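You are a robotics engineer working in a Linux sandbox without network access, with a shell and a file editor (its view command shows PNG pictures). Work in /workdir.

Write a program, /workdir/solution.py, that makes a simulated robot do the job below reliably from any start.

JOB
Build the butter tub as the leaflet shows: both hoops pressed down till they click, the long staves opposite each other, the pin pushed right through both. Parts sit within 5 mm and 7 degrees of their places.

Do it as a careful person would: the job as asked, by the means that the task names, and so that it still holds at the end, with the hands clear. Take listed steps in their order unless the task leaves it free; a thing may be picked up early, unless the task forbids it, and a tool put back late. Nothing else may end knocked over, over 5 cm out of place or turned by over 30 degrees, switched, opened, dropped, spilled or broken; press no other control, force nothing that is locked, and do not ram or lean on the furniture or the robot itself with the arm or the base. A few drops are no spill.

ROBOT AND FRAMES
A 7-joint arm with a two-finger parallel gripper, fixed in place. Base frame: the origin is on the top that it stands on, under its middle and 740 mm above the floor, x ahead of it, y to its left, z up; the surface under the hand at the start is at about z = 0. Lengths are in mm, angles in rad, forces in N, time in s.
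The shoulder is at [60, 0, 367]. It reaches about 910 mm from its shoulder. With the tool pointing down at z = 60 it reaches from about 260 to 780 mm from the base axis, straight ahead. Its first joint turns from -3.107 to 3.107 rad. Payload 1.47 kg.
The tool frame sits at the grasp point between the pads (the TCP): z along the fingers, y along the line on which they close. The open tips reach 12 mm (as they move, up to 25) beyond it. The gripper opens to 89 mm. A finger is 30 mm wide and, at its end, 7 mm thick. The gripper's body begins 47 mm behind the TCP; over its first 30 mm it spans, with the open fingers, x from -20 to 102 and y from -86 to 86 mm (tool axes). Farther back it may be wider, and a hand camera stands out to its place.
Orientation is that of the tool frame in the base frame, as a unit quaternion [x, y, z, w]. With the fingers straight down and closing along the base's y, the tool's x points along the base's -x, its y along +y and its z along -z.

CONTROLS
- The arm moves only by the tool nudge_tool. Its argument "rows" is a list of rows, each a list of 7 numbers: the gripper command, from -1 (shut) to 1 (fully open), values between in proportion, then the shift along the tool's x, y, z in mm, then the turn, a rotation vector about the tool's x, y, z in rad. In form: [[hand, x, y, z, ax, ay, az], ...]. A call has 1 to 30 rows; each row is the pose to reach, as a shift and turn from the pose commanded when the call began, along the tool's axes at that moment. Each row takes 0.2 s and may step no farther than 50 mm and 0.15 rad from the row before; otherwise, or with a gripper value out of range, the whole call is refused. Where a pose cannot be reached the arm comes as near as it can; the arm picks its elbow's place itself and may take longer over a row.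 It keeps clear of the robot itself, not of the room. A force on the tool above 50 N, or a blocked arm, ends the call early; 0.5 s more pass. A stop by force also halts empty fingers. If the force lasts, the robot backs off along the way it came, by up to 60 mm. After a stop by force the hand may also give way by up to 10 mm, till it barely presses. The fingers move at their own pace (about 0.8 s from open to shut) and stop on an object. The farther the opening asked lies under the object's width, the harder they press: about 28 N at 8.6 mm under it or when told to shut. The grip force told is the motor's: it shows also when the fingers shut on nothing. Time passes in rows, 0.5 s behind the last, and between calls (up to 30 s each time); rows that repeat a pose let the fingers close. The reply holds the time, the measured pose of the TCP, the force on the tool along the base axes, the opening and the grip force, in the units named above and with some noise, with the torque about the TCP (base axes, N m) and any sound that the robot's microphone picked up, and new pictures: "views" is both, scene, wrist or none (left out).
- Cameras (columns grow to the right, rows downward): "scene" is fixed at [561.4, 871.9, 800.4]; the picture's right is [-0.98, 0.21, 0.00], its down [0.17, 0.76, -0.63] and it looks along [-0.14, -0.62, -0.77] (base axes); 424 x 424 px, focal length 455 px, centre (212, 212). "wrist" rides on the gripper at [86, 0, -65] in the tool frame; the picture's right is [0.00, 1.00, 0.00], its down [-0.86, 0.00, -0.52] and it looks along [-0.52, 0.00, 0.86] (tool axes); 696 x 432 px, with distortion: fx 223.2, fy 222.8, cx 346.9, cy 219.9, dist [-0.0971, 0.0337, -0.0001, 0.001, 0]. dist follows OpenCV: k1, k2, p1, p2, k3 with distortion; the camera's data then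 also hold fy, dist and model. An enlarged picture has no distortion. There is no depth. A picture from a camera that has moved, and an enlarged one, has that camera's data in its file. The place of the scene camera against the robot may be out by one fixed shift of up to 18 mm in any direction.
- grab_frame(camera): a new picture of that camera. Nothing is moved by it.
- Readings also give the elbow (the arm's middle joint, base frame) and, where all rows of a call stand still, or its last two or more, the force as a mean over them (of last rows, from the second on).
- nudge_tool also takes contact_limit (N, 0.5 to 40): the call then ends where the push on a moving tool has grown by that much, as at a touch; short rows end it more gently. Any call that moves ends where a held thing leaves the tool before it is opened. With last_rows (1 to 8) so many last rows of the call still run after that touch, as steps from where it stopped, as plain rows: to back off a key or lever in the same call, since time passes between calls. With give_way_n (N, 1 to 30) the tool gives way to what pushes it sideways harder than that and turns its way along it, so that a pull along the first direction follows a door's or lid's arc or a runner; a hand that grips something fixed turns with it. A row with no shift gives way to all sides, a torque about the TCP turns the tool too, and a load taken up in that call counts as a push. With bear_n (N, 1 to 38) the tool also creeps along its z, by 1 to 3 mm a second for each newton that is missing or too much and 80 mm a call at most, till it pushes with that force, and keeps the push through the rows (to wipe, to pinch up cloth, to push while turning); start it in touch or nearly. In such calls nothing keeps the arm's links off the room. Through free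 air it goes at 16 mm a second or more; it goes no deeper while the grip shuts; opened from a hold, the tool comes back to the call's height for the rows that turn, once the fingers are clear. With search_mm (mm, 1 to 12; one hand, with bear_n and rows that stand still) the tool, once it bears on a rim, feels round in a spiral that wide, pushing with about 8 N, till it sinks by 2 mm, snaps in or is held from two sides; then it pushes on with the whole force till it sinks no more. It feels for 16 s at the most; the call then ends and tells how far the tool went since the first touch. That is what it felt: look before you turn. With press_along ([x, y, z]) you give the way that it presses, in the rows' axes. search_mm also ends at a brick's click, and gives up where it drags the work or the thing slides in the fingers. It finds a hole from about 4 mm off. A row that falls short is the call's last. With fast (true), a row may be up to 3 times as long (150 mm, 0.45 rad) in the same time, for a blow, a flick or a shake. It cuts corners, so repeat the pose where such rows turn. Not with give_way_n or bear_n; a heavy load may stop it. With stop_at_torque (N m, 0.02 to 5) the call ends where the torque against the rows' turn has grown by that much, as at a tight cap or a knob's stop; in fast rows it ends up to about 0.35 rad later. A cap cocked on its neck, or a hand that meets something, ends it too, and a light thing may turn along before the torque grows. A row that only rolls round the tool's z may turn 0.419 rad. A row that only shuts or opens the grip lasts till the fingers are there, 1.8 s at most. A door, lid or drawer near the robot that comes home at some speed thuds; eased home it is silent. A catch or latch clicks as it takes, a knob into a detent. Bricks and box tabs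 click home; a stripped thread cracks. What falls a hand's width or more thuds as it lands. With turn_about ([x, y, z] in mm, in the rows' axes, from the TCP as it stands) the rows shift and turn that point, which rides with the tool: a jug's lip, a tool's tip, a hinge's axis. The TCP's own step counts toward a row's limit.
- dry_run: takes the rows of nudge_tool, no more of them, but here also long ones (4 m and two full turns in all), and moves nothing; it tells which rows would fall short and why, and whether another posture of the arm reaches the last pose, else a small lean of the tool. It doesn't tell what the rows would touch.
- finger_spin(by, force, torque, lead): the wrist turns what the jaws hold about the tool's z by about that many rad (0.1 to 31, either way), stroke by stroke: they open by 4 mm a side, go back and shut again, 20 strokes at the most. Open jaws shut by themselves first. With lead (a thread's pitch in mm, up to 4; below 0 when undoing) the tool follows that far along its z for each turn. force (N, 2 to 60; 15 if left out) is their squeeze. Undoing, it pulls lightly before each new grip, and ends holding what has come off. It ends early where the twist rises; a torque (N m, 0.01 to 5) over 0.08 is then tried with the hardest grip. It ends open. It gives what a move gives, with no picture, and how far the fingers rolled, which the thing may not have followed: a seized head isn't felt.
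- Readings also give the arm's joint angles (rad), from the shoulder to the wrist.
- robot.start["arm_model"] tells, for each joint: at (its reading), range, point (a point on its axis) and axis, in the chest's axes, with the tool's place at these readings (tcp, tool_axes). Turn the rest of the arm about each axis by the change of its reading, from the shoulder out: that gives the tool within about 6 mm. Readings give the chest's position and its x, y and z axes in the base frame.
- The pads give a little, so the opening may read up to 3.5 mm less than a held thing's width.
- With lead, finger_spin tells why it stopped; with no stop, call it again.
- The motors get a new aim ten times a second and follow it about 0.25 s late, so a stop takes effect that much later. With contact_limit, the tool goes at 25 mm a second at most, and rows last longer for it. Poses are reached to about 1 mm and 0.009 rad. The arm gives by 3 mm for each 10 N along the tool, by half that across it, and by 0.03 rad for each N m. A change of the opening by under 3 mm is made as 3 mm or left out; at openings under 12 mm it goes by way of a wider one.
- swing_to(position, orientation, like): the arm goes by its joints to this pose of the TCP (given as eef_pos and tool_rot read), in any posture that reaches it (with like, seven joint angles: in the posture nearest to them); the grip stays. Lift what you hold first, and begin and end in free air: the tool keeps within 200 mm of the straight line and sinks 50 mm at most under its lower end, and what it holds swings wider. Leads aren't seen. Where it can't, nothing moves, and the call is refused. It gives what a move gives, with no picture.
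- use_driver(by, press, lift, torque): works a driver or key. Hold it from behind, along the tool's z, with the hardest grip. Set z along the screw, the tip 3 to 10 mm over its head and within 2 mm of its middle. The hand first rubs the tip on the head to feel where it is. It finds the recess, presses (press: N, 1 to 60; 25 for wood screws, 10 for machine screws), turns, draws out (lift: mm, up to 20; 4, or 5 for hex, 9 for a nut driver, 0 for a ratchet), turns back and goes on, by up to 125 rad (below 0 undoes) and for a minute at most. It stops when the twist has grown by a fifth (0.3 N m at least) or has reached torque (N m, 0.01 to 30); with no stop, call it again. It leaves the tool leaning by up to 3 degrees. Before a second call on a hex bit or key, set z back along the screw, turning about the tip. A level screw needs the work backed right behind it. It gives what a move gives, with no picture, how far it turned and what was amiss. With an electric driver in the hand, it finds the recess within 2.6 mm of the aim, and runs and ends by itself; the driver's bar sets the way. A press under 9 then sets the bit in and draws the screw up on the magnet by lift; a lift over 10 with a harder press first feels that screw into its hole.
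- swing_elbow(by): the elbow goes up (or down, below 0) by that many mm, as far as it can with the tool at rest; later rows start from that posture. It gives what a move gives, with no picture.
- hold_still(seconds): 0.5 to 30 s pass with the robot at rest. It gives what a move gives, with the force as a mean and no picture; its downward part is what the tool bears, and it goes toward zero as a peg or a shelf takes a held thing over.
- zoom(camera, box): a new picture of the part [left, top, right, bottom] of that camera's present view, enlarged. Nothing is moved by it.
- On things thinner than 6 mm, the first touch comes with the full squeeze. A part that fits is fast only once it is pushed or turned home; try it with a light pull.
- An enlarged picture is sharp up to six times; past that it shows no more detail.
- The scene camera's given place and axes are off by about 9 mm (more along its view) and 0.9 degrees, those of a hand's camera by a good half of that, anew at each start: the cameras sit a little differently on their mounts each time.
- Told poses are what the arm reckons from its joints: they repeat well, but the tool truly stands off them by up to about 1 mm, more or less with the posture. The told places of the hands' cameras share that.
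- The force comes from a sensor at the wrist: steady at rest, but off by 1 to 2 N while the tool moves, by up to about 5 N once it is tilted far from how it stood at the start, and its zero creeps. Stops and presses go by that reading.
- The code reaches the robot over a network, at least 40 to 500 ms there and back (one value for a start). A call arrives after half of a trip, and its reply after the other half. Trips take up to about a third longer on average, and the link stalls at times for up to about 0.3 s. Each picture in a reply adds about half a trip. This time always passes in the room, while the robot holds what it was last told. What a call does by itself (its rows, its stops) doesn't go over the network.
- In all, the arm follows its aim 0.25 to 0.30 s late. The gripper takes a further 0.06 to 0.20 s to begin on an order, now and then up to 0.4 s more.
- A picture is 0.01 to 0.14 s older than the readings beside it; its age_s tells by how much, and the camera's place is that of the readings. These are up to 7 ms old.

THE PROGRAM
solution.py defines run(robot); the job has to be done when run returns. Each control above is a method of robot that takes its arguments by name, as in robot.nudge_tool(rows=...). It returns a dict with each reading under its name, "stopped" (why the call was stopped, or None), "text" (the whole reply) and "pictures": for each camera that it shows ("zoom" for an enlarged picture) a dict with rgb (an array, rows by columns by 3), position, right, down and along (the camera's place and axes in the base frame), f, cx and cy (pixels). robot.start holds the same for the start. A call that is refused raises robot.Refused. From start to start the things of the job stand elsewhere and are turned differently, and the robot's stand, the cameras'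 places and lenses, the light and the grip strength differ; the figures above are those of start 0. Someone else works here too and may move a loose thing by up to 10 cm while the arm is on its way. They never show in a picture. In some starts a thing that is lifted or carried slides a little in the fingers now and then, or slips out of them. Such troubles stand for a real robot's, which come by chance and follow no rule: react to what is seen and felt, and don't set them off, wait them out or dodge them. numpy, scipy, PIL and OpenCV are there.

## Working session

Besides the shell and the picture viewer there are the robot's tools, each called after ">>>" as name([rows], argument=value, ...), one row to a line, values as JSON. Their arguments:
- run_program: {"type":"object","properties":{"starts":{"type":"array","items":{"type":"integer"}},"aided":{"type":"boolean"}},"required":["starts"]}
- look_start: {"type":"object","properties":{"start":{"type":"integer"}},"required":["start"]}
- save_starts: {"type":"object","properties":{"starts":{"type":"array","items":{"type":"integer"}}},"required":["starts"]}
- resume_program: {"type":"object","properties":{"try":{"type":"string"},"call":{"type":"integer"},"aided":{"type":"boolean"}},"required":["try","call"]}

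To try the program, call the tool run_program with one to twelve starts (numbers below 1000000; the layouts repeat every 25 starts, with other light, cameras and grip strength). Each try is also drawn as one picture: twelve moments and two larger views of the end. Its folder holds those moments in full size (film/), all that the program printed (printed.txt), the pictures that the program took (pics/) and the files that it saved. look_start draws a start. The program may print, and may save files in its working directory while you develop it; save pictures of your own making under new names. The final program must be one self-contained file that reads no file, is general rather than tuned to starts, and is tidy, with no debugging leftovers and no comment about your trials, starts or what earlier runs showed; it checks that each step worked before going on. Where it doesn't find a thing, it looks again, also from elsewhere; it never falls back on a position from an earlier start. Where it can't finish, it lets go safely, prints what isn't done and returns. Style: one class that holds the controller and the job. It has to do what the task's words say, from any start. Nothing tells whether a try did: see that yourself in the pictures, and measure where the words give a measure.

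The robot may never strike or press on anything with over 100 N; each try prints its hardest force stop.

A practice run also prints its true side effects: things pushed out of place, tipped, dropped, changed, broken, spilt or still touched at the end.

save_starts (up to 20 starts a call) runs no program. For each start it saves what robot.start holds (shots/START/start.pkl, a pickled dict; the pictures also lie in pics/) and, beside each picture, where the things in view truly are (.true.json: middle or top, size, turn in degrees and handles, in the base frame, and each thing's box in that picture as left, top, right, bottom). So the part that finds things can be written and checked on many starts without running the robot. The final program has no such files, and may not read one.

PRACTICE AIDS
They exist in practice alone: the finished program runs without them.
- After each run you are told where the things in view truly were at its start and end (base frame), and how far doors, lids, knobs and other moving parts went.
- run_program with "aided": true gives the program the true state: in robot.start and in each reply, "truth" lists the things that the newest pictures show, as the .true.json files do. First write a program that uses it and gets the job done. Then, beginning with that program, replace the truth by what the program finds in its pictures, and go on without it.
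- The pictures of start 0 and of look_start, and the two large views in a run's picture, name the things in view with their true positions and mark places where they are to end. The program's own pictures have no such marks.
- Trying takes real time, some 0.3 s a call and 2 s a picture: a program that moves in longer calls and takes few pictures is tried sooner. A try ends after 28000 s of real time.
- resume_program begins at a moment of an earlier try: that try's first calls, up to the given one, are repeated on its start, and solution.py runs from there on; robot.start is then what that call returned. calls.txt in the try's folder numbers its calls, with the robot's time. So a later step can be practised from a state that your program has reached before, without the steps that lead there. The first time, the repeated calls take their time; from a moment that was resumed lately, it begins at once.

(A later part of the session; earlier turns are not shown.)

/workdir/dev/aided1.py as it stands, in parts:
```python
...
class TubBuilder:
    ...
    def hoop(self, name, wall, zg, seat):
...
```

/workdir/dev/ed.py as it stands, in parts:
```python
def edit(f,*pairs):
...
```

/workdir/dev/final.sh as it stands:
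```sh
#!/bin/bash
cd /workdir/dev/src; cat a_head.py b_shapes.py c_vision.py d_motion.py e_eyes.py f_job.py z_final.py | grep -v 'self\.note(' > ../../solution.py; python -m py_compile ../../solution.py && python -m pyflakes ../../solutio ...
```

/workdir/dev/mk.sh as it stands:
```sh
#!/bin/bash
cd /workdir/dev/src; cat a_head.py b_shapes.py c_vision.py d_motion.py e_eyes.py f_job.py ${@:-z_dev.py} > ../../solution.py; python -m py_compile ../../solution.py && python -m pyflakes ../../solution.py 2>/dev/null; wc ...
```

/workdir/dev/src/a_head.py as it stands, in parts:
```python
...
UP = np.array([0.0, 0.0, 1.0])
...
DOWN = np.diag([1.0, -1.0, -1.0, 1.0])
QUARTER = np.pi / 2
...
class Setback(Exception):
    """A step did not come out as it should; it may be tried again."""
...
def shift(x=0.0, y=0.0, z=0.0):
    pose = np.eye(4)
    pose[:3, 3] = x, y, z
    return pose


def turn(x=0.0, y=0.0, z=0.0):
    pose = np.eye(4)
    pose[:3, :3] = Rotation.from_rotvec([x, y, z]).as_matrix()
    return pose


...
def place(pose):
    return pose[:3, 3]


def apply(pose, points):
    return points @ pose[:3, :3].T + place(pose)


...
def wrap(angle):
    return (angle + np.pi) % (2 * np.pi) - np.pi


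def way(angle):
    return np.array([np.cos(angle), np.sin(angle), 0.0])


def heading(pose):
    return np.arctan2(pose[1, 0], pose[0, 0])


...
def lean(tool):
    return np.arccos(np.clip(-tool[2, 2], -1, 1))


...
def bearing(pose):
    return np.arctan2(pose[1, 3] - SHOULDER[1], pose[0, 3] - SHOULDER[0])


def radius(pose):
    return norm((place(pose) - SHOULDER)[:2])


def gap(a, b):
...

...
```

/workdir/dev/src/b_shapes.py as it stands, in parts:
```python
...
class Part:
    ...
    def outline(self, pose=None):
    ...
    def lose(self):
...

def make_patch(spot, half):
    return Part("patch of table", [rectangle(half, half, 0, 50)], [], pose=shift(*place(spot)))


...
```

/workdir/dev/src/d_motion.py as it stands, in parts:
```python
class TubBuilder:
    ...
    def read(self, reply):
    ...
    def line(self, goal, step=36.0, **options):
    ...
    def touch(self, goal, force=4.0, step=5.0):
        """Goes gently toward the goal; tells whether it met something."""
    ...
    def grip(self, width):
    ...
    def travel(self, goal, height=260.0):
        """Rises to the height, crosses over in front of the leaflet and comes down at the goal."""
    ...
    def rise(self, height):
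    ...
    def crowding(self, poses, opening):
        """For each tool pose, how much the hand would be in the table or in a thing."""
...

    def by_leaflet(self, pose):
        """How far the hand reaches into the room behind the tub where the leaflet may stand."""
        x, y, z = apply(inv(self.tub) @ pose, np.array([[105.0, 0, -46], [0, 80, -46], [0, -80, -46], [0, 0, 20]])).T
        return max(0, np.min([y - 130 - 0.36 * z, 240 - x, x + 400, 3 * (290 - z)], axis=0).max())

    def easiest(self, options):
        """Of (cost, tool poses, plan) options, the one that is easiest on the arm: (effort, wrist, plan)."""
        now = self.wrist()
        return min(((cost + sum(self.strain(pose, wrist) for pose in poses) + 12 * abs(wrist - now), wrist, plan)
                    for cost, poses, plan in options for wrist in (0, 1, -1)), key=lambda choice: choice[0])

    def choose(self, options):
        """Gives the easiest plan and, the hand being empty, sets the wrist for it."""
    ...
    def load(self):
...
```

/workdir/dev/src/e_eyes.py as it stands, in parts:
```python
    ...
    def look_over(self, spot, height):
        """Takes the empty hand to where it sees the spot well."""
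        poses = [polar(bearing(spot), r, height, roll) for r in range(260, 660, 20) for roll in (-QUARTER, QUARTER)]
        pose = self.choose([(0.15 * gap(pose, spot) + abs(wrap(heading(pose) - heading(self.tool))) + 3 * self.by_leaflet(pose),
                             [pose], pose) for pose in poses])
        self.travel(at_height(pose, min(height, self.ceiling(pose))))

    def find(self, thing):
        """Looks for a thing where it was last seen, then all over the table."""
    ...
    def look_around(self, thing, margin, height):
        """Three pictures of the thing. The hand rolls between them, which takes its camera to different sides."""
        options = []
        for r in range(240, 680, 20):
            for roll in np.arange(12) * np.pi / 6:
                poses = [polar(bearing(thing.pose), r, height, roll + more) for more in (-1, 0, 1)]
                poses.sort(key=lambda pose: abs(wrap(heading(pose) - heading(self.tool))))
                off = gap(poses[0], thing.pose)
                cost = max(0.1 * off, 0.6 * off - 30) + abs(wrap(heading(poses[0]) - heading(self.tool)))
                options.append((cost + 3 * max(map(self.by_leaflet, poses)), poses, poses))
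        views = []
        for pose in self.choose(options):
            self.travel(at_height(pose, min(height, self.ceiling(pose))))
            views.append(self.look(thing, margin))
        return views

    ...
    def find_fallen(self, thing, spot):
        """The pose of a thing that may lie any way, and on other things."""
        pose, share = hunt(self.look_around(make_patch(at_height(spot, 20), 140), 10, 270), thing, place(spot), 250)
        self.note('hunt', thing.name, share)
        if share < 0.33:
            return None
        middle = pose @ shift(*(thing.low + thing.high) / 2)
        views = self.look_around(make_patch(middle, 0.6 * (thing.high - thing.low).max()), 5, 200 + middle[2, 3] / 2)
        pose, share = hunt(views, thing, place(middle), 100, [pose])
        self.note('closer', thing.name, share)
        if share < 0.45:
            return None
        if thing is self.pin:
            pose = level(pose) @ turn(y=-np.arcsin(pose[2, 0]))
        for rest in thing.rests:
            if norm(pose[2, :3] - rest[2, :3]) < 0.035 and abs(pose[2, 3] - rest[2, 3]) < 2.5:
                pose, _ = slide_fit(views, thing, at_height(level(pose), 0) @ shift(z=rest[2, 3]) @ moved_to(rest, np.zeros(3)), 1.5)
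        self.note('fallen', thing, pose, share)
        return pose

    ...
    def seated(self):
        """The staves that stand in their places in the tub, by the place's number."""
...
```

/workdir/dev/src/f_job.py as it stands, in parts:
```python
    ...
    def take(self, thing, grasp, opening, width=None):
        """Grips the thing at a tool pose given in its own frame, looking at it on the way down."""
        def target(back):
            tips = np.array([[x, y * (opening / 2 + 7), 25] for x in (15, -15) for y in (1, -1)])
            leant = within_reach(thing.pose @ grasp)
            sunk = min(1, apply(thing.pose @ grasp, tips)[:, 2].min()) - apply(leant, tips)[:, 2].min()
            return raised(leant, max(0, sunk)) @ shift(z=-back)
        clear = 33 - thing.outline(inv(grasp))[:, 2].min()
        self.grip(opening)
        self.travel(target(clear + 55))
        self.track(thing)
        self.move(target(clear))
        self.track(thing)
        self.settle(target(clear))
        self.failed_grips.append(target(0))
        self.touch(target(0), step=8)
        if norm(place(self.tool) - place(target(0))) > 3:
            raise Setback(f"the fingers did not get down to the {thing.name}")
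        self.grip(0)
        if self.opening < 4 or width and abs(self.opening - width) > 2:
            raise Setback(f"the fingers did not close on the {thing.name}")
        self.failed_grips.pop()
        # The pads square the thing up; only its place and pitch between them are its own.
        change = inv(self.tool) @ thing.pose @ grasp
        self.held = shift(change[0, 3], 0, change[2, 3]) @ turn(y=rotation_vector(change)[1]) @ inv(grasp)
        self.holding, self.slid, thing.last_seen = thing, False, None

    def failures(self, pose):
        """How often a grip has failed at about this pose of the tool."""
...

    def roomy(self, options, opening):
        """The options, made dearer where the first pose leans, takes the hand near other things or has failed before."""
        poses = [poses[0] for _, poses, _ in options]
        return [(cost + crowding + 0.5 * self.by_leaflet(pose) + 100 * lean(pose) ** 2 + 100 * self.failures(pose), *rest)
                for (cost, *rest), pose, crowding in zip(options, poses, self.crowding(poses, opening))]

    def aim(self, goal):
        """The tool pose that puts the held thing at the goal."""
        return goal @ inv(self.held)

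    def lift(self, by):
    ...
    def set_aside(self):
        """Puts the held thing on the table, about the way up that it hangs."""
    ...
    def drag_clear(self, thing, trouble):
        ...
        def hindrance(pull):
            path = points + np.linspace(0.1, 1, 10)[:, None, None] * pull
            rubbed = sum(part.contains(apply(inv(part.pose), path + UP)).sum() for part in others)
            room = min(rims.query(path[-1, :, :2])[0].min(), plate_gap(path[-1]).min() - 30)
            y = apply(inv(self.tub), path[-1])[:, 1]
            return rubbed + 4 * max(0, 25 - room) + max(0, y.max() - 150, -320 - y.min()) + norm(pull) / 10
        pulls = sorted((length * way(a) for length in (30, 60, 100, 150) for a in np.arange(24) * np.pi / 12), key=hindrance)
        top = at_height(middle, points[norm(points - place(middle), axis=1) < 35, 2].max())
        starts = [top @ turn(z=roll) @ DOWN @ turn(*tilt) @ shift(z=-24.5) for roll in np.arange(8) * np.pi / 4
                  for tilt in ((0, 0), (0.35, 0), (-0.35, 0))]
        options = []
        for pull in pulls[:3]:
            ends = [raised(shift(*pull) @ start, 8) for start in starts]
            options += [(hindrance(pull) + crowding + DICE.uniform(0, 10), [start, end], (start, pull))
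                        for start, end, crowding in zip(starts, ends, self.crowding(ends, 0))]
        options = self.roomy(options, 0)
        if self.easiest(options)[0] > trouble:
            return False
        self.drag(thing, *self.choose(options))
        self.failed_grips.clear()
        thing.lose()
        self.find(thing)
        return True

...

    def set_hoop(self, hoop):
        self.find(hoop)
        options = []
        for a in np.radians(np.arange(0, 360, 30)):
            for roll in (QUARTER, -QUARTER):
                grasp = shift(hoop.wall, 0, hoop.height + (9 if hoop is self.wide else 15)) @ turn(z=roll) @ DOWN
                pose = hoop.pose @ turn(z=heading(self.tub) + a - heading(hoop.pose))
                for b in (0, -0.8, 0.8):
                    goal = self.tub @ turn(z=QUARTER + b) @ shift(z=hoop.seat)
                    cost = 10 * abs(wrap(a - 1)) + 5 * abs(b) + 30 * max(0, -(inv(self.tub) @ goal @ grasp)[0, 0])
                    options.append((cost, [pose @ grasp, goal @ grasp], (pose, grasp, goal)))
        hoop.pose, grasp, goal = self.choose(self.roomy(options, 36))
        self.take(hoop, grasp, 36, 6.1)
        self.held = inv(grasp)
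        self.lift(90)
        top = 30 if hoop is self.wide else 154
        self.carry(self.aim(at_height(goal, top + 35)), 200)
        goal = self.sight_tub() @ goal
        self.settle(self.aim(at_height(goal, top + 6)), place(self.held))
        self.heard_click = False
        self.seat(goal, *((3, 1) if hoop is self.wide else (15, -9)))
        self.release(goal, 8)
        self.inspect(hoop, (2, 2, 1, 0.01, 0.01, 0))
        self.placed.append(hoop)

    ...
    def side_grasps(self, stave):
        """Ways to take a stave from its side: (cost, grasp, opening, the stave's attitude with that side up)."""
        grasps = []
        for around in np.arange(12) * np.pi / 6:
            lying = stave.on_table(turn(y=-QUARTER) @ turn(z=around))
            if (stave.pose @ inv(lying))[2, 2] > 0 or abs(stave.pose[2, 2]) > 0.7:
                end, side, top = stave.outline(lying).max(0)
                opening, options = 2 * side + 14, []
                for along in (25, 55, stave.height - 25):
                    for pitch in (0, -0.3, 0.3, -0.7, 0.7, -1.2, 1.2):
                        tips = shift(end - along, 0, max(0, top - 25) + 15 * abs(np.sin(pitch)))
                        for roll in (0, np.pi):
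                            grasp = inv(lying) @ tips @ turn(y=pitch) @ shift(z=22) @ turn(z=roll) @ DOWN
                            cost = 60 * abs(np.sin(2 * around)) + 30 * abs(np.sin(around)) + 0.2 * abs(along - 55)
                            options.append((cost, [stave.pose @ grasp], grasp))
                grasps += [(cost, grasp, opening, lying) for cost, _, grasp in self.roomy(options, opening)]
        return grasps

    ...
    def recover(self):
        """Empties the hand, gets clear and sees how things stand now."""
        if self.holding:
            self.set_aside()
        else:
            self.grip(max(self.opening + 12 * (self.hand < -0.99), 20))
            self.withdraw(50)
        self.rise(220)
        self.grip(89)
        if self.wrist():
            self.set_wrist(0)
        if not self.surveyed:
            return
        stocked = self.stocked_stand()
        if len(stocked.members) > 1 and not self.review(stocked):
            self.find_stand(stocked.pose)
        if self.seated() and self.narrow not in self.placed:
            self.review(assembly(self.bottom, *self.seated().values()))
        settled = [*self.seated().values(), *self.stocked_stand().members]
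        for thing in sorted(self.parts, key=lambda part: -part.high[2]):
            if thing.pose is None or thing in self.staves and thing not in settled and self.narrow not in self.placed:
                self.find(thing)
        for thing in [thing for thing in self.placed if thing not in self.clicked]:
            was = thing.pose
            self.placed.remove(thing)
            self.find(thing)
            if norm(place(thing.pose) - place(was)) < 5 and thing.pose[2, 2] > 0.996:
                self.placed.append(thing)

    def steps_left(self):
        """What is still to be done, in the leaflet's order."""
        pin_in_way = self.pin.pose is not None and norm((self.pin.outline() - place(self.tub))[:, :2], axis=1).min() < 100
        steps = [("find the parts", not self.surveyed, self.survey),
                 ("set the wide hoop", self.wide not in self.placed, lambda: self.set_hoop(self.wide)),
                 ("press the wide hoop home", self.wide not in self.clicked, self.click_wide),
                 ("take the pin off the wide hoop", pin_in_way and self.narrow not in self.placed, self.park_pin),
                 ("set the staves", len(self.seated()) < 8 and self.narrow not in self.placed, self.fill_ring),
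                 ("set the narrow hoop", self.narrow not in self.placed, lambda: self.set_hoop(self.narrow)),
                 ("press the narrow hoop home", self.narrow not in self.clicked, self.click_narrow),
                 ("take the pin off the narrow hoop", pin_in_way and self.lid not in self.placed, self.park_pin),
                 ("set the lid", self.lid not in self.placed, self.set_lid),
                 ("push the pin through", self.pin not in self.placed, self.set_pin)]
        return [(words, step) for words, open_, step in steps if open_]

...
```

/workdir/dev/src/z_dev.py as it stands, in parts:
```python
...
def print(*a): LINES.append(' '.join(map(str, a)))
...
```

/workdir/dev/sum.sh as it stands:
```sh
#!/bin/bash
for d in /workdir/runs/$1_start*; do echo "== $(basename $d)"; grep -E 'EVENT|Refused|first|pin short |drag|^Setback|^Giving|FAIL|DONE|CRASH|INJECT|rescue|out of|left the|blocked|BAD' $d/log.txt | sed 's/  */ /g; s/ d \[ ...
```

```bash
cd /workdir; python - <<'E'
import pickle,numpy as np
np.set_printoptions(precision=2,suppress=True,linewidth=170)
for r,idx in (('069_start533',range(139,144)),('069_start535',[135,136,137,138,147,148,153,154,155,156,157])):
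    d=pickle.load(open(f'runs/{r}/log.pkl','rb'))
    for i in idx:
        e=d['log'][i]; T=np.linalg.inv(e['tub'])@e['tool']
        fallen=[((np.linalg.inv(e['tub'])@np.r_[t['centre'],1])[:3].round(),t['tilt']) for t in e['truth'] if 'stave' in t['name'] and t['tilt']>30]
        print(r[-3:],i,e['kind'],T[:3,3].round(),'x',T[:3,0],'z',T[:3,2],e['opening'],fallen)
E
grep -n '\[1[34][0-9] \|^Setback\|INJECT' runs/069_start533/log.txt | cut -c1-150 | sed -n 1,40p; ls runs/069_start533
```

```text
533 139 look_around [ 26. 107. 212.] x [-0.18  0.98  0.  ] z [ 0.  0. -1.] 88.9 [(array([ 24., 115.,  25.]), 94)]
533 140 look_around [ 26. 107. 212.] x [-0.92  0.39 -0.  ] z [ 0.  0. -1.] 88.9 [(array([ 24., 115.,  25.]), 94)]
533 141 still_there [ 26. 107. 212.] x [-0.92  0.39 -0.  ] z [ 0.  0. -1.] 88.9 [(array([ 24., 115.,  25.]), 94)]
533 142 track [ 19. 179. 117.] x [ 0.99 -0.09  0.07] z [ 0.01 -0.56 -0.83] 29.1 [(array([ 26., 125.,   7.]), 90)]
533 143 look_around [-268.  -94.  250.] x [ 0.74  0.67 -0.  ] z [-0. -0. -1.] 88.9 [(array([ 26., 125.,   7.]), 90)]
535 135 still_there [-26.  87. 211.] x [ 0.99 -0.15 -0.  ] z [-0.  0. -1.] 88.7 [(array([161., 106.,   7.]), 90), (array([-55., 121.,  14.]), 96)]
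535 136 track [-85. 179. 101.] x [ 0.5  -0.77  0.4 ] z [ 0.18 -0.36 -0.91] 64.8 [(array([161., 106.,   7.]), 90), (array([-55., 121.,  14.]), 96)]
535 137 track [-76. 160.  50.] x [ 0.5  -0.77  0.4 ] z [ 0.17 -0.36 -0.92] 64.8 [(array([161., 106.,   7.]), 90), (array([-55., 121.,  14.]), 96)]
535 138 look_around [-291.   -9.  250.] x [-0.26 -0.97  0.  ] z [-0.  0. -1.] 88.7 [(array([161., 106.,   7.]), 90), (array([-55., 121.,  14.]), 96)]
535 147 track [-58. 127. 104.] x [-0.71 -0.71  0.  ] z [-0.  0. -1.] 0.0 [(array([161., 106.,   7.]), 90), (array([-55., 121.,  14.]), 96)]
535 148 look_around [-126.  105.  269.] x [-0.8  -0.61 -0.01] z [ 0.  0. -1.] 0.0 [(array([161., 106.,   7.]), 90), (array([-130.,  138.,    7.]), 90)]
535 153 look_around [-124.  105.  204.] x [-0.8 -0.6  0. ] z [-0. -0. -1.] 0.0 [(array([161., 106.,   7.]), 90), (array([-130.,  138.,    7.]), 90)]
535 154 still_there [-124.  105.  204.] x [-0.8 -0.6  0. ] z [-0. -0. -1.] 0.0 [(array([161., 106.,   7.]), 90), (array([-130.,  138.,    7.]), 90)]
535 155 track [-138.  175.  108.] x [-0.17  0.94 -0.3 ] z [ 0.07 -0.29 -0.96] 64.8 [(array([161., 106.,   7.]), 90), (array([-130.,  138.,    7.]), 90)]
535 156 track [-135.  159.   55.] x [-0.17  0.94 -0.3 ] z [ 0.08 -0.29 -0.95] 64.8 [(array([161., 106.,   7.]), 90), (array([-130.,  138.,    7.]), 90)]
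535 157 look_around [-291.   -8.  251.] x [-0.3   0.95 -0.  ] z [ 0.  0. -1.] 88.7 [(array([161., 106.,   7.]), 90), (array([-130.,  138.,    7.]), 90)]
51:INJECT locking pin [ 13.6   6.8 124.9]
52:Setback: the locking pin slipped out
169:INJECT short stave [-214.1  -47.   184.6]
170:Setback: the short stave slipped out
195:INJECT short stave [163.3  31.9 182.1]
196:Setback: the short stave slipped out
199:  [131 t787] review short stave d [ 0.1  0.1 -0.3] [ 0.1 -0.1  0. ] 0.68 err [-0.4 -0.4 -0.1] tilt 0/0
200:  [131 t787] review short stave d [ 0.  -0.1  0.1] [ 0.1 -0.1 -0. ] 0.71 err [-0.5  0.6 -0.4] tilt 0/0
201:  [131 t787] choose 5.77 0
202:  [134 t800] review long stave d [-0.9  1.2  0. ] [0.5 0.4 0.6] 0.66 err [0.1 0.2 0.2] tilt 0/0
203:  [134 t800] review long stave d [ 0.1 -0.5  0.2] [-0.2 -0.  -0.2] 0.71 err [-0.3  0.5 -0.1] tilt 0/0
204:  [134 t800] review short stave d [ 1.  -0.7  0.9] [-0.6 -0.6  0. ] 0.64 err [-0.1 -0.3  0.6] tilt 0/0
205:  [134 t800] review short stave d [ 0.3 -0.1  0.4] [-0.3 -0.2  0.3] 0.68 err [0.3 1.  0.3] tilt 0/0
206:  [134 t800] review short stave d [ 0.6 -1.8  0.6] [-1.2 -0.4  0.8] 0.63 err [ 0.5 -1.   0.3] tilt 1/0
207:  [134 t800] choose 3.02 0
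208:  [137 t814] hunt short stave 0.61
209:  [137 t814] choose 0.93 0
210:  [140 t831] closer short stave 0.76
211:  [140 t831] fallen short stave d [ 74.9 111.6  26.6] [-98.2 -46.3  87.4] 0.76 err [ 0.8  0.9 -0.5] tilt 94/94
212:  [141 t831] still short stave d [ 0.2 -0.1  0.1] [-0.1 -0.1 -0. ] 0.78 err [ 0.9  0.8 -0.4] tilt 94/94
213:  [141 t831] spot [360.  80.] 4.08 411.46
214:  [141 t831] choose 254.83 0
215:  [141 t831] rescue [34.4  0. ] [ -0.8 -22.2  55. ] 29.38 upright 0.0
216:  [142 t855] track short stave d [-9.2  6.5 -3.2] [-1.  -1.5 -0.1] 0.2 err [-28.   -1.   -3.6] tilt 94/90 BAD
217:Setback: the short stave is no longer where it was
219:  [142 t862] choose 1.22 0
220:  [145 t873] review short stave d [0.1 0.3 0.6] [ 0.1 -0.1  0.2] 0.68 err [-0.4 -0.2  0.5] tilt 0/0
221:  [145 t873] review short stave d [0.3 0.4 0. ] [ 0.2 -0.1  0.1] 0.69 err [-0.3  0.9 -0.4] tilt 0/0
222:  [145 t873] choose 5.82 0
223:  [148 t884] review long stave d [ 0.9 -1.2  0.1] [-0.6 -0.3 -0.4] 0.7 err [ 0.6 -0.3  0.3] tilt 1/0
224:  [148 t884] review long stave d [-0.2  0.3 -0.1] [0.1 0.  0.2] 0.66 err [-0.5  0.6 -0.2] tilt 0/0
225:  [148 t884] review short stave d [-1.2  0.6 -0.9] [ 0.6  0.7 -0.2] 0.63 err [-0.7 -0.3 -0.2] tilt 1/0
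226:  [148 t884] review short stave d [-0.2 -1.2 -0.1] [-0.8  0.2  0.3] 0.67 err [0.3 0.5 0.2] tilt 1/0
227:  [148 t884] review short stave d [-0.7  0.9 -0.6] [ 0.3  0.3 -0. ] 0.54 err [ 0.1 -0.4 -0.2] tilt 0/0
228:  [148 t884] choose 0.93 0
229:  [149 t893] still short stave d [ 4.5 -3.  -0.4] [-1.  -1.4 -0.1] 0.19 err [-14.2 -10.6  -1.3] tilt 94/90 BAD
230:  [149 t893] choose 0.07 0
241:Setback: the fingers did not get down to the short stave
calls.txt
film
film.png
log.pkl
log.txt
pics
printed.txt
solution.py
```

```bash
cd /workdir; python - <<'E'
import re,glob
for f in sorted(glob.glob('runs/0[3-6]*_start*/log.txt')):
    L=open(f).read().split('\n')
    for i,l in enumerate(L):
        if 'left the tool' in l:
            ctx=[x for x in L[max(0,i-4):i] if x.startswith('  [')]
            nxt=[x for x in L[i:i+4] if x.startswith(('Setback','RECOVER'))]
            print(f[5:17], re.sub(r'\s+',' ',ctx[-1][:42]) if ctx else '', '|', ' '.join(n.replace('Setback: the','').replace(' slipped out','') for n in nxt)[:70])
E
```

```text
041_start29/  | 
046_start49/  | 
047_start51/  [104 t836] hold locking pin d [-0.1 0.  | 
052_start105  [17 t92] hold wide hoop d [-0.2 -0.7 -0. | 
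052_start107  [69 t472] hold short stave d [-0.2 0.1  | 
052_start108  [16 t81] track wide hoop d [-0.1 -0.6 0 | 
055_start209  [88 t537] track narrow hoop d [ 0.4 -0.6 | 
058_start415  [42 t359] track wide hoop d [-0.4 0.1  | RECOVER at [228.4  11.6  62.3]
058_start418  [36 t184] hold wide hoop d [ 0.2 0.3 -0 | RECOVER at [219.8  59.2 238.3]
058_start419  [162 t1310] hold tub lid d [-0.5 0.3 2 | RECOVER at [239.7 -18.8 235.9]
058_start419  [172 t1404] hold tub lid d [ 0.3 -0.4 2 | RECOVER at [239.3 -18.6 233.8]
059_start424  [129 t924] hold short stave d [ 0.2 -0.7 | RECOVER at [-169.5  -67.8  278.3]
064_start401  [57 t339] track long stave d [-0.1 -0.3  | RECOVER at [-142.3  141.4  268.5]
064_start401  [118 t724] hold short stave d [ 0.1 0.5 | RECOVER at [-52.3 -51.7 279.4]
064_start401  [143 t872] hold short stave d [ 0.1 -0.1 | RECOVER at [-195.    10.8  212. ]
064_start401  [166 t1023] hold short stave d [-0.2 0. | RECOVER at [ 13.3  30.8 278.9]
064_start424  [37 t201] track wide hoop d [-0.2 -0.  | RECOVER at [210.9 -42.6  62.8]
069_start535  [187 t1232] hold short stave d [-0.1 1. |  short stave RECOVER at [ 279.5 -239.5  127.6]
069_start536  [126 t708] hold short stave d [-0.4 0.4 |  short stave RECOVER at [-246.   -44.3  278. ]
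069_start536  [139 t788] hold short stave d [-1.7 -0.8 |  short stave RECOVER at [414.5 132.2 114.4]
069_start538  [41 t258] track wide hoop d [-0. -0.2  |  wide hoop RECOVER at [214.7   5.9 126.5]
```

```bash
cd /workdir; python - <<'E'
import sys; sys.path.insert(0,'dev')
from ed import edit
edit('e_eyes.py',
 ('''        if share < 0.45:
            raise Setback(f"the {thing.name} is no longer where it was")''','''        if share < 0.35:
            raise Setback(f"the {thing.name} is no longer where it was")'''))
edit('d_motion.py',
 ('    def by_leaflet(self, pose):','    def easiest','''    def by_leaflet(self, points):
        """How far the points reach into the room behind the tub where the leaflet may stand."""
        x, y, z = apply(inv(self.tub), points).T
        return max(0, np.min([y - 130 - 0.36 * z, 240 - x, x + 400, 3 * (290 - z)], axis=0).max())

'''))
edit('b_shapes.py',
 ('def make_patch(','''def hand_corners(pose, opening=74):
    """The outermost points of the hand and wrist, as they come along the fingers to this pose."""
    corners = [(105, 0, -46), (0, opening / 2 + 43, -46), (0, -opening / 2 - 43, -46), (0, 0, 20), (-48, 0, -100)]
    return apply(pose, np.vstack([np.array(corners) - back * UP for back in (0, 100, 200)]))


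def make_patch('''))
edit('e_eyes.py',
 ('''        pose = self.choose([(0.15 * gap(pose, spot) + abs(wrap(heading(pose) - heading(self.tool))) + 3 * self.by_leaflet(pose),
                             [pose], pose) for pose in poses])''','''        pose = self.choose([(0.15 * gap(pose, spot) + abs(wrap(heading(pose) - heading(self.tool)))
                             + 3 * self.by_leaflet(hand_corners(pose)), [pose], pose) for pose in poses])'''),
 ('3 * max(map(self.by_leaflet, poses))','3 * max(self.by_leaflet(hand_corners(pose)) for pose in poses)'))
edit('f_job.py',
 ('''        self.grip(opening)
        self.travel(target(clear + 55))''','''        self.failed_grips.append(target(0))
        self.grip(opening)
        self.travel(target(clear + 55))'''),
 ('''        self.failed_grips.append(target(0))
        self.touch(target(0), step=8)''','''        self.touch(target(0), step=8)'''),
 ('    def roomy(','    def aim(','''    def roomy(self, options, opening, wariness=0.5):
        """The options, made dearer where the first pose leans, takes the hand near other things or has failed before."""
        poses = [poses[0] for _, poses, _ in options]
        extras = [wariness * self.by_leaflet(hand_corners(pose, opening)) + 100 * (lean(pose) ** 2 + self.failures(pose))
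                  for pose in poses] + self.crowding(poses, opening)
        return [(cost + extra, *rest) for (cost, *rest), extra in zip(options, extras)]

'''),
 ('''            y = apply(inv(self.tub), path[-1])[:, 1]
            return rubbed + 4 * max(0, 25 - room) + max(0, y.max() - 150, -320 - y.min()) + norm(pull) / 10''',
  '''            y = apply(inv(self.tub), path[-1])[:, 1]
            outside = max(0, y.max() - 200, -320 - y.min()) + self.by_leaflet(path[-1] + 50 * way(self.back))
            return rubbed + 4 * max(0, 25 - room) + 2 * outside + norm(pull) / 10'''),
 ('options = self.roomy(options, 0)','options = self.roomy(options, 0, 3)'),
 ('self.roomy(options, opening)]\n        return grasps','self.roomy(options, opening, 4)]\n        return grasps'),
 ('    def set_hoop(self, hoop):','        top = 30 if','''    def take_hoop(self, hoop):
        """Lifts the hoop by its wall; gives its goal, turned as suits the arm."""
        options = []
        for a, roll in product(np.radians(np.arange(0, 360, 30)), (QUARTER, -QUARTER)):
            grasp = shift(hoop.wall, 0, hoop.height + (9 if hoop is self.wide else 15)) @ turn(z=roll) @ DOWN
            pose = hoop.pose @ turn(z=heading(self.tub) + a - heading(hoop.pose))
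            for b in (0, -0.8, 0.8):
                goal = self.tub @ turn(z=QUARTER + b) @ shift(z=hoop.seat)
                cost = 10 * abs(wrap(a - 1)) + 5 * abs(b) + 30 * max(0, -(inv(self.tub) @ goal @ grasp)[0, 0])
                options.append((cost, [pose @ grasp, goal @ grasp], (pose, grasp, goal)))
        hoop.pose, grasp, goal = self.choose(self.roomy(options, 36))
        self.take(hoop, grasp, 36, 6.1)
        self.held = inv(grasp)
        self.lift(90)
        return goal

    def clear_ring(self):
        """Takes away the narrow hoop where it has fallen among the staves, and sees how they stand then."""
        self.take_hoop(self.narrow)
        self.set_aside()
        self.narrow.lose()
        self.recover()

    def set_hoop(self, hoop):
        self.find(hoop)
        if norm(place(hoop.pose) - place(self.tub) - hoop.seat * UP) < 5 and hoop.pose[2, 2] > 0.996:
            return self.placed.append(hoop)
        goal = self.take_hoop(hoop)
'''),
 ('''        pin_in_way = self.pin.pose is not None and norm((self.pin.outline() - place(self.tub))[:, :2], axis=1).min() < 100
''','''        pin_in_way, hoop_in_way = (thing.pose is not None and norm((thing.outline() - place(self.tub))[:, :2], axis=1).min() < 100
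                                   for thing in (self.pin, self.narrow))
        ring_open = len(self.seated()) < 8 and self.narrow not in self.placed
'''),
 ('''                 ("set the staves", len(self.seated()) < 8 and self.narrow not in self.placed, self.fill_ring),''',
  '''                 ("take the narrow hoop off the staves", ring_open and hoop_in_way, self.clear_ring),
                 ("set the staves", ring_open, self.fill_ring),'''),
 ('''        self.rise(220)
        self.grip(89)
''','''        self.rise(220)
        if radius(self.tool) < 270:
            self.line(shift(*way(bearing(self.tool)) * (290 - radius(self.tool))) @ self.tool)
        self.grip(89)
'''))
E
grep -n 'by_leaflet' dev/src/*.py | cut -c1-140; python - <<'E'
# how near does the narrow hoop start to the tub?
import pickle,glob,numpy as np
out=[]
for f in sorted(glob.glob('/workdir/runs/0[56]*_start4*/log.pkl'))[:60]:
    d=pickle.load(open(f,'rb'))
    for e in d['log']:
        if e['tub'] is not None and e['poses'][4] is not None:
            out.append(round(np.linalg.norm((np.linalg.inv(e['tub'])@e['poses'][4])[:2,3]))); break
print(sorted(out))
E
```

```text
dev/src/d_motion.py:181:    def by_leaflet(self, points):
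dev/src/e_eyes.py:99:                             + 3 * self.by_leaflet(hand_corners(pose)), [pose], pose) for pose in poses])
dev/src/e_eyes.py:140:                options.append((cost + 3 * max(self.by_leaflet(hand_corners(pose)) for pose in poses), poses, poses))
dev/src/f_job.py:37:        extras = [wariness * self.by_leaflet(hand_corners(pose, opening)) + 100 * (lean(pose) ** 2 + self.failures(pose)
dev/src/f_job.py:129:            outside = max(0, y.max() - 200, -320 - y.min()) + self.by_leaflet(path[-1] + 50 * way(self.back))
[374, 374, 374, 379, 379, 379, 379, 380, 382, 389, 390, 391, 395, 397, 397, 398, 398, 399, 400, 404, 405, 408, 410, 414, 414, 414, 414, 415, 415, 418, 418, 418, 418, 418]
```

```bash
cd /workdir; python - <<'E'
import sys; sys.path.insert(0,'dev')
from ed import edit
edit('f_job.py',
 ('''        self.failed_grips.append(target(0))
        self.grip(opening)
''','''        self.grip(opening)
'''),
 ('''        self.touch(target(0), step=8)''','''        self.failed_grips.append(target(0))
        self.touch(target(0), step=8)'''))
E
cat dev/resume.py; python dev/resume.py 069_start538 194 wide wide; dev/mk.sh z_dev.py z_resume.py; grep -n 'INJECT' -A6 runs/069_start535/log.txt | cut -c1-100 | grep -v review
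```

```text
"""resume.py RUNDIR LOOKINDEX placed clicked -> src/z_resume.py; prints the call to resume from"""
import sys,pickle,numpy as np
run,k=sys.argv[1],int(sys.argv[2]); placed=sys.argv[3].split(',') if len(sys.argv)>3 and sys.argv[3] else []; clicked=sys.argv[4].split(',') if len(sys.argv)>4 and sys.argv[4] else []
e=pickle.load(open(f'/workdir/runs/{run}/log.pkl','rb'))['log'][k]
L=lambda a: None if a is None else np.asarray(a).tolist()
open('/workdir/dev/src/z_resume.py','w').write(f'''
class Resumed(Dev):
    def __init__(self, robot):
        class R:
            start = robot.grab_frame(camera='wrist')
            def __getattr__(s, n): return getattr(robot, n)
        R.start = dict(robot.hold_still(seconds=0.5), pictures=R.start['pictures'])
        super().__init__(R())
        A = lambda a: None if a is None else np.array(a)
        for part, pose in zip(self.parts, {[L(p) for p in e['poses']]}): part.pose = A(pose)
        mount = A({L(e['mount'])}); self.camera = self.camera @ inv(self.mount) @ mount; self.mount = mount
        self.tub = A({L(e['tub'])}); self.back = heading(self.tub) + QUARTER; self.surveyed = True
        self.placed = [getattr(self, n) for n in {placed}]; self.clicked = [getattr(self, n) for n in {clicked}]
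        for part in self.parts:
            if part.pose is None: part.last_seen = self.tool
        self.hand = self.opening / 44.4 - 1; self.overviews = [self.look()]
        self.recover()
Dev = Resumed
''')
calls=[l.split() for l in open(f'/workdir/runs/{run}/calls.txt')]
print(e['kind'],e['clock'],min((c for c in calls if c[3]=='zoom'),key=lambda c:abs(float(c[1])-e['clock'])))
look_around 1326.6 ['808', '1326.7', 's', 'zoom']
1744 ../../solution.py
112:INJECT short stave [-96.2  50.9 184.7]
113-Setback: the short stave slipped out
114-RECOVER at [-96.4  50.4 278.1]
115-  wrist 0 [-0.  -0.3  0.   2.3  0.   1.1  1.6]
116-  [76 t505] choose 0.74 0
--
150:INJECT short stave [-98.3  64.1 185.5]
151-Setback: the short stave slipped out
152-RECOVER at [-98.5  63.  279.5]
153-  wrist 0 [-0.  -0.3  0.   2.3  0.   1.1  1.6]
154-  [98 t669] choose 0.77 0
--
181:INJECT short stave [ 22.8 104.7 192.4]
182-Setback: the short stave slipped out
183-RECOVER at [ 28.3  80.6 218.7]
184-  [121 t798] choose 0.54 0
187-  [124 t810] choose 17.13 0
```

>>> resume_program(try="069_start538", call=808, aided=true)

```text
start 538: the program ran to its end; ended at 1961 s after 432 calls; force stops 0; side effects: none; picture: runs/070_start538/film.png
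truly, at the start (base frame, mm): long stave middle [319.0, 496.0, 77.0], turned -78.0 degrees; short stave middle [231.0, 478.0, 58.0], turned -78.0 degrees; short stave middle [245.0, 410.0, 58.0], turned -78.0 degrees; short stave middle [259.0, 341.0, 58.0], turned -78.0 degrees; long stave middle [361.0, 291.0, 77.0], turned -78.0 degrees; short stave middle [273.0, 273.0, 58.0], turned -78.0 degrees; short stave middle [333.0, 428.0, 58.0], turned -78.0 degrees; short stave middle [347.0, 359.0, 58.0], turned -78.0 degrees; tub lid middle [150.0, 625.0, 17.0], turned 9.0 degrees; locking pin middle [357.0, -90.0, 22.0], turned -99.0 degrees; wide hoop middle [206.0, -46.0, 14.0], turned -99.0 degrees; narrow hoop middle [157.0, -268.0, 10.0], turned -59.0 degrees; stave stand middle [295.0, 385.0, 11.0], turned -78.0 degrees; tub bottom middle [270.0, 130.0, 15.0], turned -90.0 degrees; tub leaflet middle [564.0, 236.0, 133.0], turned -90.0 degrees
truly, at the end (base frame, mm): long stave middle [270.0, 190.0, 85.0], turned 180.0 degrees; short stave middle [229.0, 172.0, 66.0], turned -135.0 degrees; short stave middle [311.0, 171.0, 66.0], turned 135.0 degrees; short stave middle [330.0, 130.0, 66.0], turned 90.0 degrees; long stave middle [270.0, 71.0, 85.0], turned 0.0 degrees; short stave middle [312.0, 89.0, 66.0], turned 44.0 degrees; short stave middle [228.0, 89.0, 66.0], turned -46.0 degrees; short stave middle [211.0, 131.0, 66.0], turned -90.0 degrees; tub lid middle [270.0, 130.0, 127.0], turned -90.0 degrees; locking pin middle [270.0, 130.0, 131.0], turned -90.0 degrees; wide hoop middle [270.0, 130.0, 26.0], turned -67.0 degrees; narrow hoop middle [270.0, 130.0, 104.0], turned -33.0 degrees; tub bottom middle [270.0, 130.0, 15.0], turned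 -90.0 degrees; pin rest middle [358.0, -87.0, 12.0], turned -99.0 degrees; tub leaflet middle [564.0, 236.0, 133.0], turned -90.0 degrees; stave stand middle [295.0, 385.0, 11.0], turned -78.0 degrees
['DONE 1961.2']
```

```bash
cd /workdir; dev/sum.sh 070; python dev/resume.py 069_start535 123 wide wide; dev/mk.sh z_dev.py z_resume.py
```

```text
== 070_start538
Setback: the fingers did not get down to the narrow hoop| [29 t1454] still short stave 0.54 err [-4. -0.3 1.4] tilt 4/0 BAD| [36 t1481] still short stave 0.52 err [ 3.7 -0.6 1.1] tilt 6/0 BAD|EVENT slide tub lid [-0. -0. 5.2] 0.0|EVENT slide locking pin [-0.3 -0.4 0.6] 3.0|Setback: the pin has slid too far to be aimed|EVENT slide locking pin [-1.5 -0. 1.9] 4.0| [106 t1957] pin short 0.92 [-0.3, 0.9, 0.0]|DONE 1961.2|
look_around 805.7 ['484', '805.8', 's', 'zoom']
1744 ../../solution.py
```

>>> resume_program(try="069_start535", call=484, aided=true)

```text
start 535: the program ran to its end; ended at 2442 s after 1015 calls; force stops 0; side effects: none; picture: runs/071_start535/film.png
truly, at the start (base frame, mm): long stave middle [306.0, 323.0, 77.0], turned -90.0 degrees; short stave middle [216.0, 324.0, 58.0], turned -90.0 degrees; short stave middle [215.0, 254.0, 58.0], turned -90.0 degrees; short stave middle [215.0, 184.0, 58.0], turned -90.0 degrees; long stave middle [304.0, 113.0, 77.0], turned -90.0 degrees; short stave middle [215.0, 114.0, 58.0], turned -90.0 degrees; short stave middle [305.0, 253.0, 58.0], turned -90.0 degrees; short stave middle [305.0, 183.0, 58.0], turned -90.0 degrees; tub lid middle [285.0, 489.0, 17.0], turned 68.0 degrees; locking pin middle [462.0, -257.0, 22.0], turned -53.0 degrees; wide hoop middle [182.0, -260.0, 14.0], turned -85.0 degrees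; narrow hoop middle [191.0, -462.0, 10.0], turned -95.0 degrees; tub leaflet middle [548.0, 74.0, 133.0], turned -93.0 degrees; tub bottom middle [270.0, -70.0, 15.0], turned -90.0 degrees; stave stand middle [260.0, 219.0, 11.0], turned -90.0 degrees; pin rest middle [460.0, -255.0, 12.0], turned -53.0 degrees
truly, at the end (base frame, mm): long stave middle [271.0, -130.0, 85.0], turned 0.0 degrees; short stave middle [312.0, -112.0, 66.0], turned 44.0 degrees; short stave middle [330.0, -69.0, 66.0], turned 91.0 degrees; long stave middle [270.0, -11.0, 85.0], turned -180.0 degrees; short stave middle [229.0, -112.0, 66.0], turned -45.0 degrees; short stave middle [211.0, -70.0, 66.0], turned -90.0 degrees; tub lid middle [271.0, -70.0, 127.0], turned -90.0 degrees; locking pin middle [475.0, -269.0, 22.0], turned -51.0 degrees; wide hoop middle [270.0, -71.0, 26.0], turned -55.0 degrees; narrow hoop middle [270.0, -71.0, 104.0], turned -65.0 degrees; juniper billet middle [592.0, -451.0, 28.0], turned -93.0 degrees; pin rest middle [474.0, -268.0, 12.0], turned -51.0 degrees
['FAILED push the pin through']
```

```bash
cd /workdir; dev/sum.sh 071 130; grep -n 'rescue\|drag\|spot' runs/071_start535/log.txt | cut -c1-140; tail -60 runs/071_start535/log.txt | cut -c1-170 | head -58
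```

```text
== 071_start535
 [46 t1122] rescue [11. 17.2] [16.9 0. 18.5] 64.42 upright 0.0|Setback: the fingers did not get down to the short stave| [55 t1204] drag [-70.7 70.7 0. ] [-1.0, 0.1, 0.1]| [62 t1251] rescue [20.8 72.8] [16.9 0. 81.5] 64.42 upright 1.0|EVENT slide short stave [ 0.5 -0.1 0.3] 1.0|EVENT slide short stave [ 1.2 -0.2 -0.5] -4.0| [80 t1436] rescue [17.1 72.8] [-18.6 -0. 81.5] 64.42 upright 1.0| [97 t1572] inspect short stave 0.74 err [ 0.2 -1.3 2.7] tilt 0/0 BAD| [105 t1636] still locking pin 0.48 err [-8.8 -0.1 0.2] tilt 0/0 BAD|Setback: the fingers did not get down to the locking pin|Setback: the fingers did not get down to the locking pin|Setback: the fingers did not get down to the locking pin|Setback: the fingers did not get down to the locking pin|Setback: the fingers did not get down to the locking pin|Setback: the fingers did not get down to the locking pin|Setback: the fingers did not get down to the locking pin|Setback: the fingers did not get down to the locking pin|Giving up: too many tries went wrong|FAILED push the pin through|
55:  [46 t1122] spot [240.   0.] 0.3 374.26
57:  [46 t1122] rescue [11.  17.2] [16.9  0.  18.5] 64.42 upright 0.0
76:  [55 t1204] drag [-70.7  70.7   0. ] [-1.0, 0.1, 0.1]
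84:  [62 t1251] spot [240.   0.] 0.3 374.26
86:  [62 t1251] rescue [20.8 72.8] [16.9  0.  81.5] 64.42 upright 1.0
110:  [80 t1416] spot [240.   0.] 0.3 374.26
113:  [80 t1436] rescue [17.1 72.8] [-18.6  -0.   81.5] 64.42 upright 1.0
  [197 t2250] ear long stave d [-0.1  0.3  0. ] [-0.1  0.1 -0.1] 0.54 err [-0.7 -0.  -0.3] tilt 0/0
  [197 t2250] choose 11.29 0
  [198 t2258] still locking pin d [-0.1 -0.3  0. ] [0.  0.  0.1] 0.72 err [0.3 0.6 0.2] tilt 0/22
  [199 t2258] still locking pin d [0.  0.2 0. ] [ 0.   0.  -0.1] 0.7 err [0.4 0.8 0.2] tilt 0/22
  [199 t2258] choose 35.68 0
  [200 t2270] track locking pin d [ 1.2 -0.   0. ] [0.  0.  0.1] 0.72 err [1.6 0.8 0.2] tilt 0/22
  [201 t2272] track locking pin d [-1.3  0.   0. ] [ 0.  0. -0.] 0.68 err [0.3 0.8 0.2] tilt 0/22
  [202 t2279] hold locking pin d [-0.2  0.2 -0.2] [0.  0.2 0.1] 0.63 0.63 0.65 err [-0.   0.4 -0.1] tilt 0/22
  [203 t2281] hold locking pin d [-0.2  0.3 -0.1] [0.  0.2 0.1] 0.63 0.63 0.65 err [-0.   0.5 -0.2] tilt 0/22
  [204 t2281] track pin rest d [0.7 0.1 0. ] [0.  0.  0.1] 0.65 err [ 0.1 -0.1 -0. ] tilt 0/0
  [205 t2289] inspect locking pin d [-1.1 -0.2  0. ] [0. 0. 0.] 0.69 err [-0.8 -0.6  0.2] tilt 0/22
  [206 t2289] still locking pin d [0.1 0.2 0. ] [0.  0.  0.1] 0.7 err [-0.7 -0.3  0.2] tilt 0/22
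  [206 t2289] choose 566.7 0
  [207 t2299] track locking pin d [0.4 0.2 0. ] [ 0.   0.  -0.1] 0.71 err [-0.3 -0.2  0.2] tilt 0/22
  [208 t2301] track locking pin d [0.5 0.  0. ] [ 0.  0. -0.] 0.73 err [ 0.3 -0.2  0.2] tilt 0/22
Setback: the fingers did not get down to the locking pin
RECOVER at [262.8 255.8  38. ]
  [208 t2310] choose 12.68 0
  [209 t2316] still tub lid d [0.  0.1 0. ] [ 0.   0.  -0.1] 0.71 err [-0.9  0.2  0. ] tilt 0/0
  [210 t2316] ear long stave d [-0.1 -0.3  0. ] [ 0.  -0.   0.6] 0.68 err [ 0.4 -0.1 -0.1] tilt 0/0
  [210 t2316] ear long stave d [-0.   0.4  0. ] [-0.   0.1 -0.1] 0.54 err [-0.6  0.  -0.3] tilt 0/0
  [210 t2316] choose 11.35 0
  [211 t2324] still locking pin d [-0.1  0.3  0. ] [0. 0. 0.] 0.67 err [0.2 0.1 0.2] tilt 0/22
  [212 t2324] still locking pin d [-0.3 -0.1  0. ] [ 0.  0. -0.] 0.68 err [-0.1 -0.   0.2] tilt 0/22
  [212 t2324] choose 35.9 0
  [213 t2338] track locking pin d [-0.1  0.1  0. ] [0. 0. 0.] 0.7 err [-0.2  0.1  0.2] tilt 0/22
  [214 t2339] track locking pin d [-0.  -0.1  0. ] [0.  0.  0.1] 0.7 err [-0.3 -0.   0.2] tilt 0/22
  [215 t2349] hold locking pin d [ 0.1  0.3 -0.2] [0.  0.1 0.1] 0.62 0.62 0.65 err [-0.8 -0.1 -0.3] tilt 0/22
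  [216 t2350] hold locking pin d [ 0.1  0.3 -0.2] [0.  0.2 0.1] 0.65 0.65 0.67 err [ 0.4  0.7 -0.6] tilt 0/22
  [217 t2350] track pin rest d [1.1 0.3 0. ] [0. 0. 0.] 0.64 err [-0.2  0.  -0. ] tilt 0/0
  [218 t2357] inspect locking pin d [0.8 0.5 0. ] [ 0.   0.  -0.1] 0.69 err [-0.6  0.1  0.2] tilt 0/22
  [219 t2357] still locking pin d [-0.1 -0.1  0. ] [0. 0. 0.] 0.68 err [-0.8  0.   0.2] tilt 0/22
  [219 t2357] choose 665.71 0
  [220 t2369] track locking pin d [1.3 0.4 0. ] [ 0.   0.  -0.1] 0.71 err [0.5 0.5 0.2] tilt 0/22
  [221 t2371] track locking pin d [0.2 0.2 0. ] [ 0.  0. -0.] 0.73 err [0.7 0.7 0.2] tilt 0/22
Setback: the fingers did not get down to the locking pin
RECOVER at [265.4 258.3  39.6]
  [221 t2381] choose 12.67 0
  [222 t2388] still tub lid d [-0.3  0.1 -0. ] [-0.  -0.   0.1] 0.69 err [-1.1  0.4  0. ] tilt 0/0
  [223 t2388] ear long stave d [-0.  -0.4  0. ] [0.  0.  0.9] 0.68 err [ 0.6 -0.3 -0.1] tilt 0/0
  [223 t2388] ear long stave d [-0.3  0.4  0. ] [-0.1  0.1 -0.2] 0.58 err [-0.9  0.1 -0.3] tilt 0/0
  [223 t2388] choose 11.87 0
  [224 t2394] still locking pin d [-0.5 -0.4  0. ] [0. 0. 0.] 0.69 err [0.2 0.2 0.2] tilt 0/22
  [225 t2394] still locking pin d [-0.3 -0.1  0. ] [ 0.  0. -0.] 0.69 err [-0.   0.1  0.2] tilt 0/22
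  [225 t2394] choose 37.08 0
  [226 t2407] track locking pin d [0.6 0.5 0. ] [0.  0.  0.1] 0.71 err [0.6 0.7 0.2] tilt 0/22
  [227 t2410] track locking pin d [-0.6 -0.5  0. ] [ 0.   0.  -0.1] 0.71 err [-0.   0.2  0.2] tilt 0/22
  [228 t2417] hold locking pin d [ 0.1  0.2 -0.3] [0.  0.2 0.1] 0.7 0.7 0.71 err [-0.2 -0.2  0.3] tilt 0/22
  [229 t2418] hold locking pin d [ 0.1  0.2 -0.2] [0.  0.1 0.1] 0.7 0.7 0.71 err [-0.1 -0.2  0.2] tilt 0/22
  [230 t2418] track pin rest d [0.2 0.1 0. ] [0.  0.  0.1] 0.77 err [-0.   0.1 -0. ] tilt 0/0
  [231 t2424] inspect locking pin d [-0.3  1.   0. ] [0. 0. 0.] 0.71 err [0.6 0.2 0.2] tilt 0/22
  [232 t2424] still locking pin d [-0.1  0.   0. ] [0. 0. 0.] 0.7 err [0.5 0.2 0.2] tilt 0/22
  [232 t2424] choose 766.51 0
  [233 t2435] track locking pin d [ 0.3 -0.2  0. ] [ 0.   0.  -0.1] 0.71 err [0.8 0.1 0.2] tilt 0/22
  [234 t2436] track locking pin d [-0.1 -0.2  0. ] [0. 0. 0.] 0.76 err [ 0.7 -0.1  0.2] tilt 0/22
Setback: the fingers did not get down to the locking pin
Giving up: too many tries went wrong
Not done: push the pin through.
```

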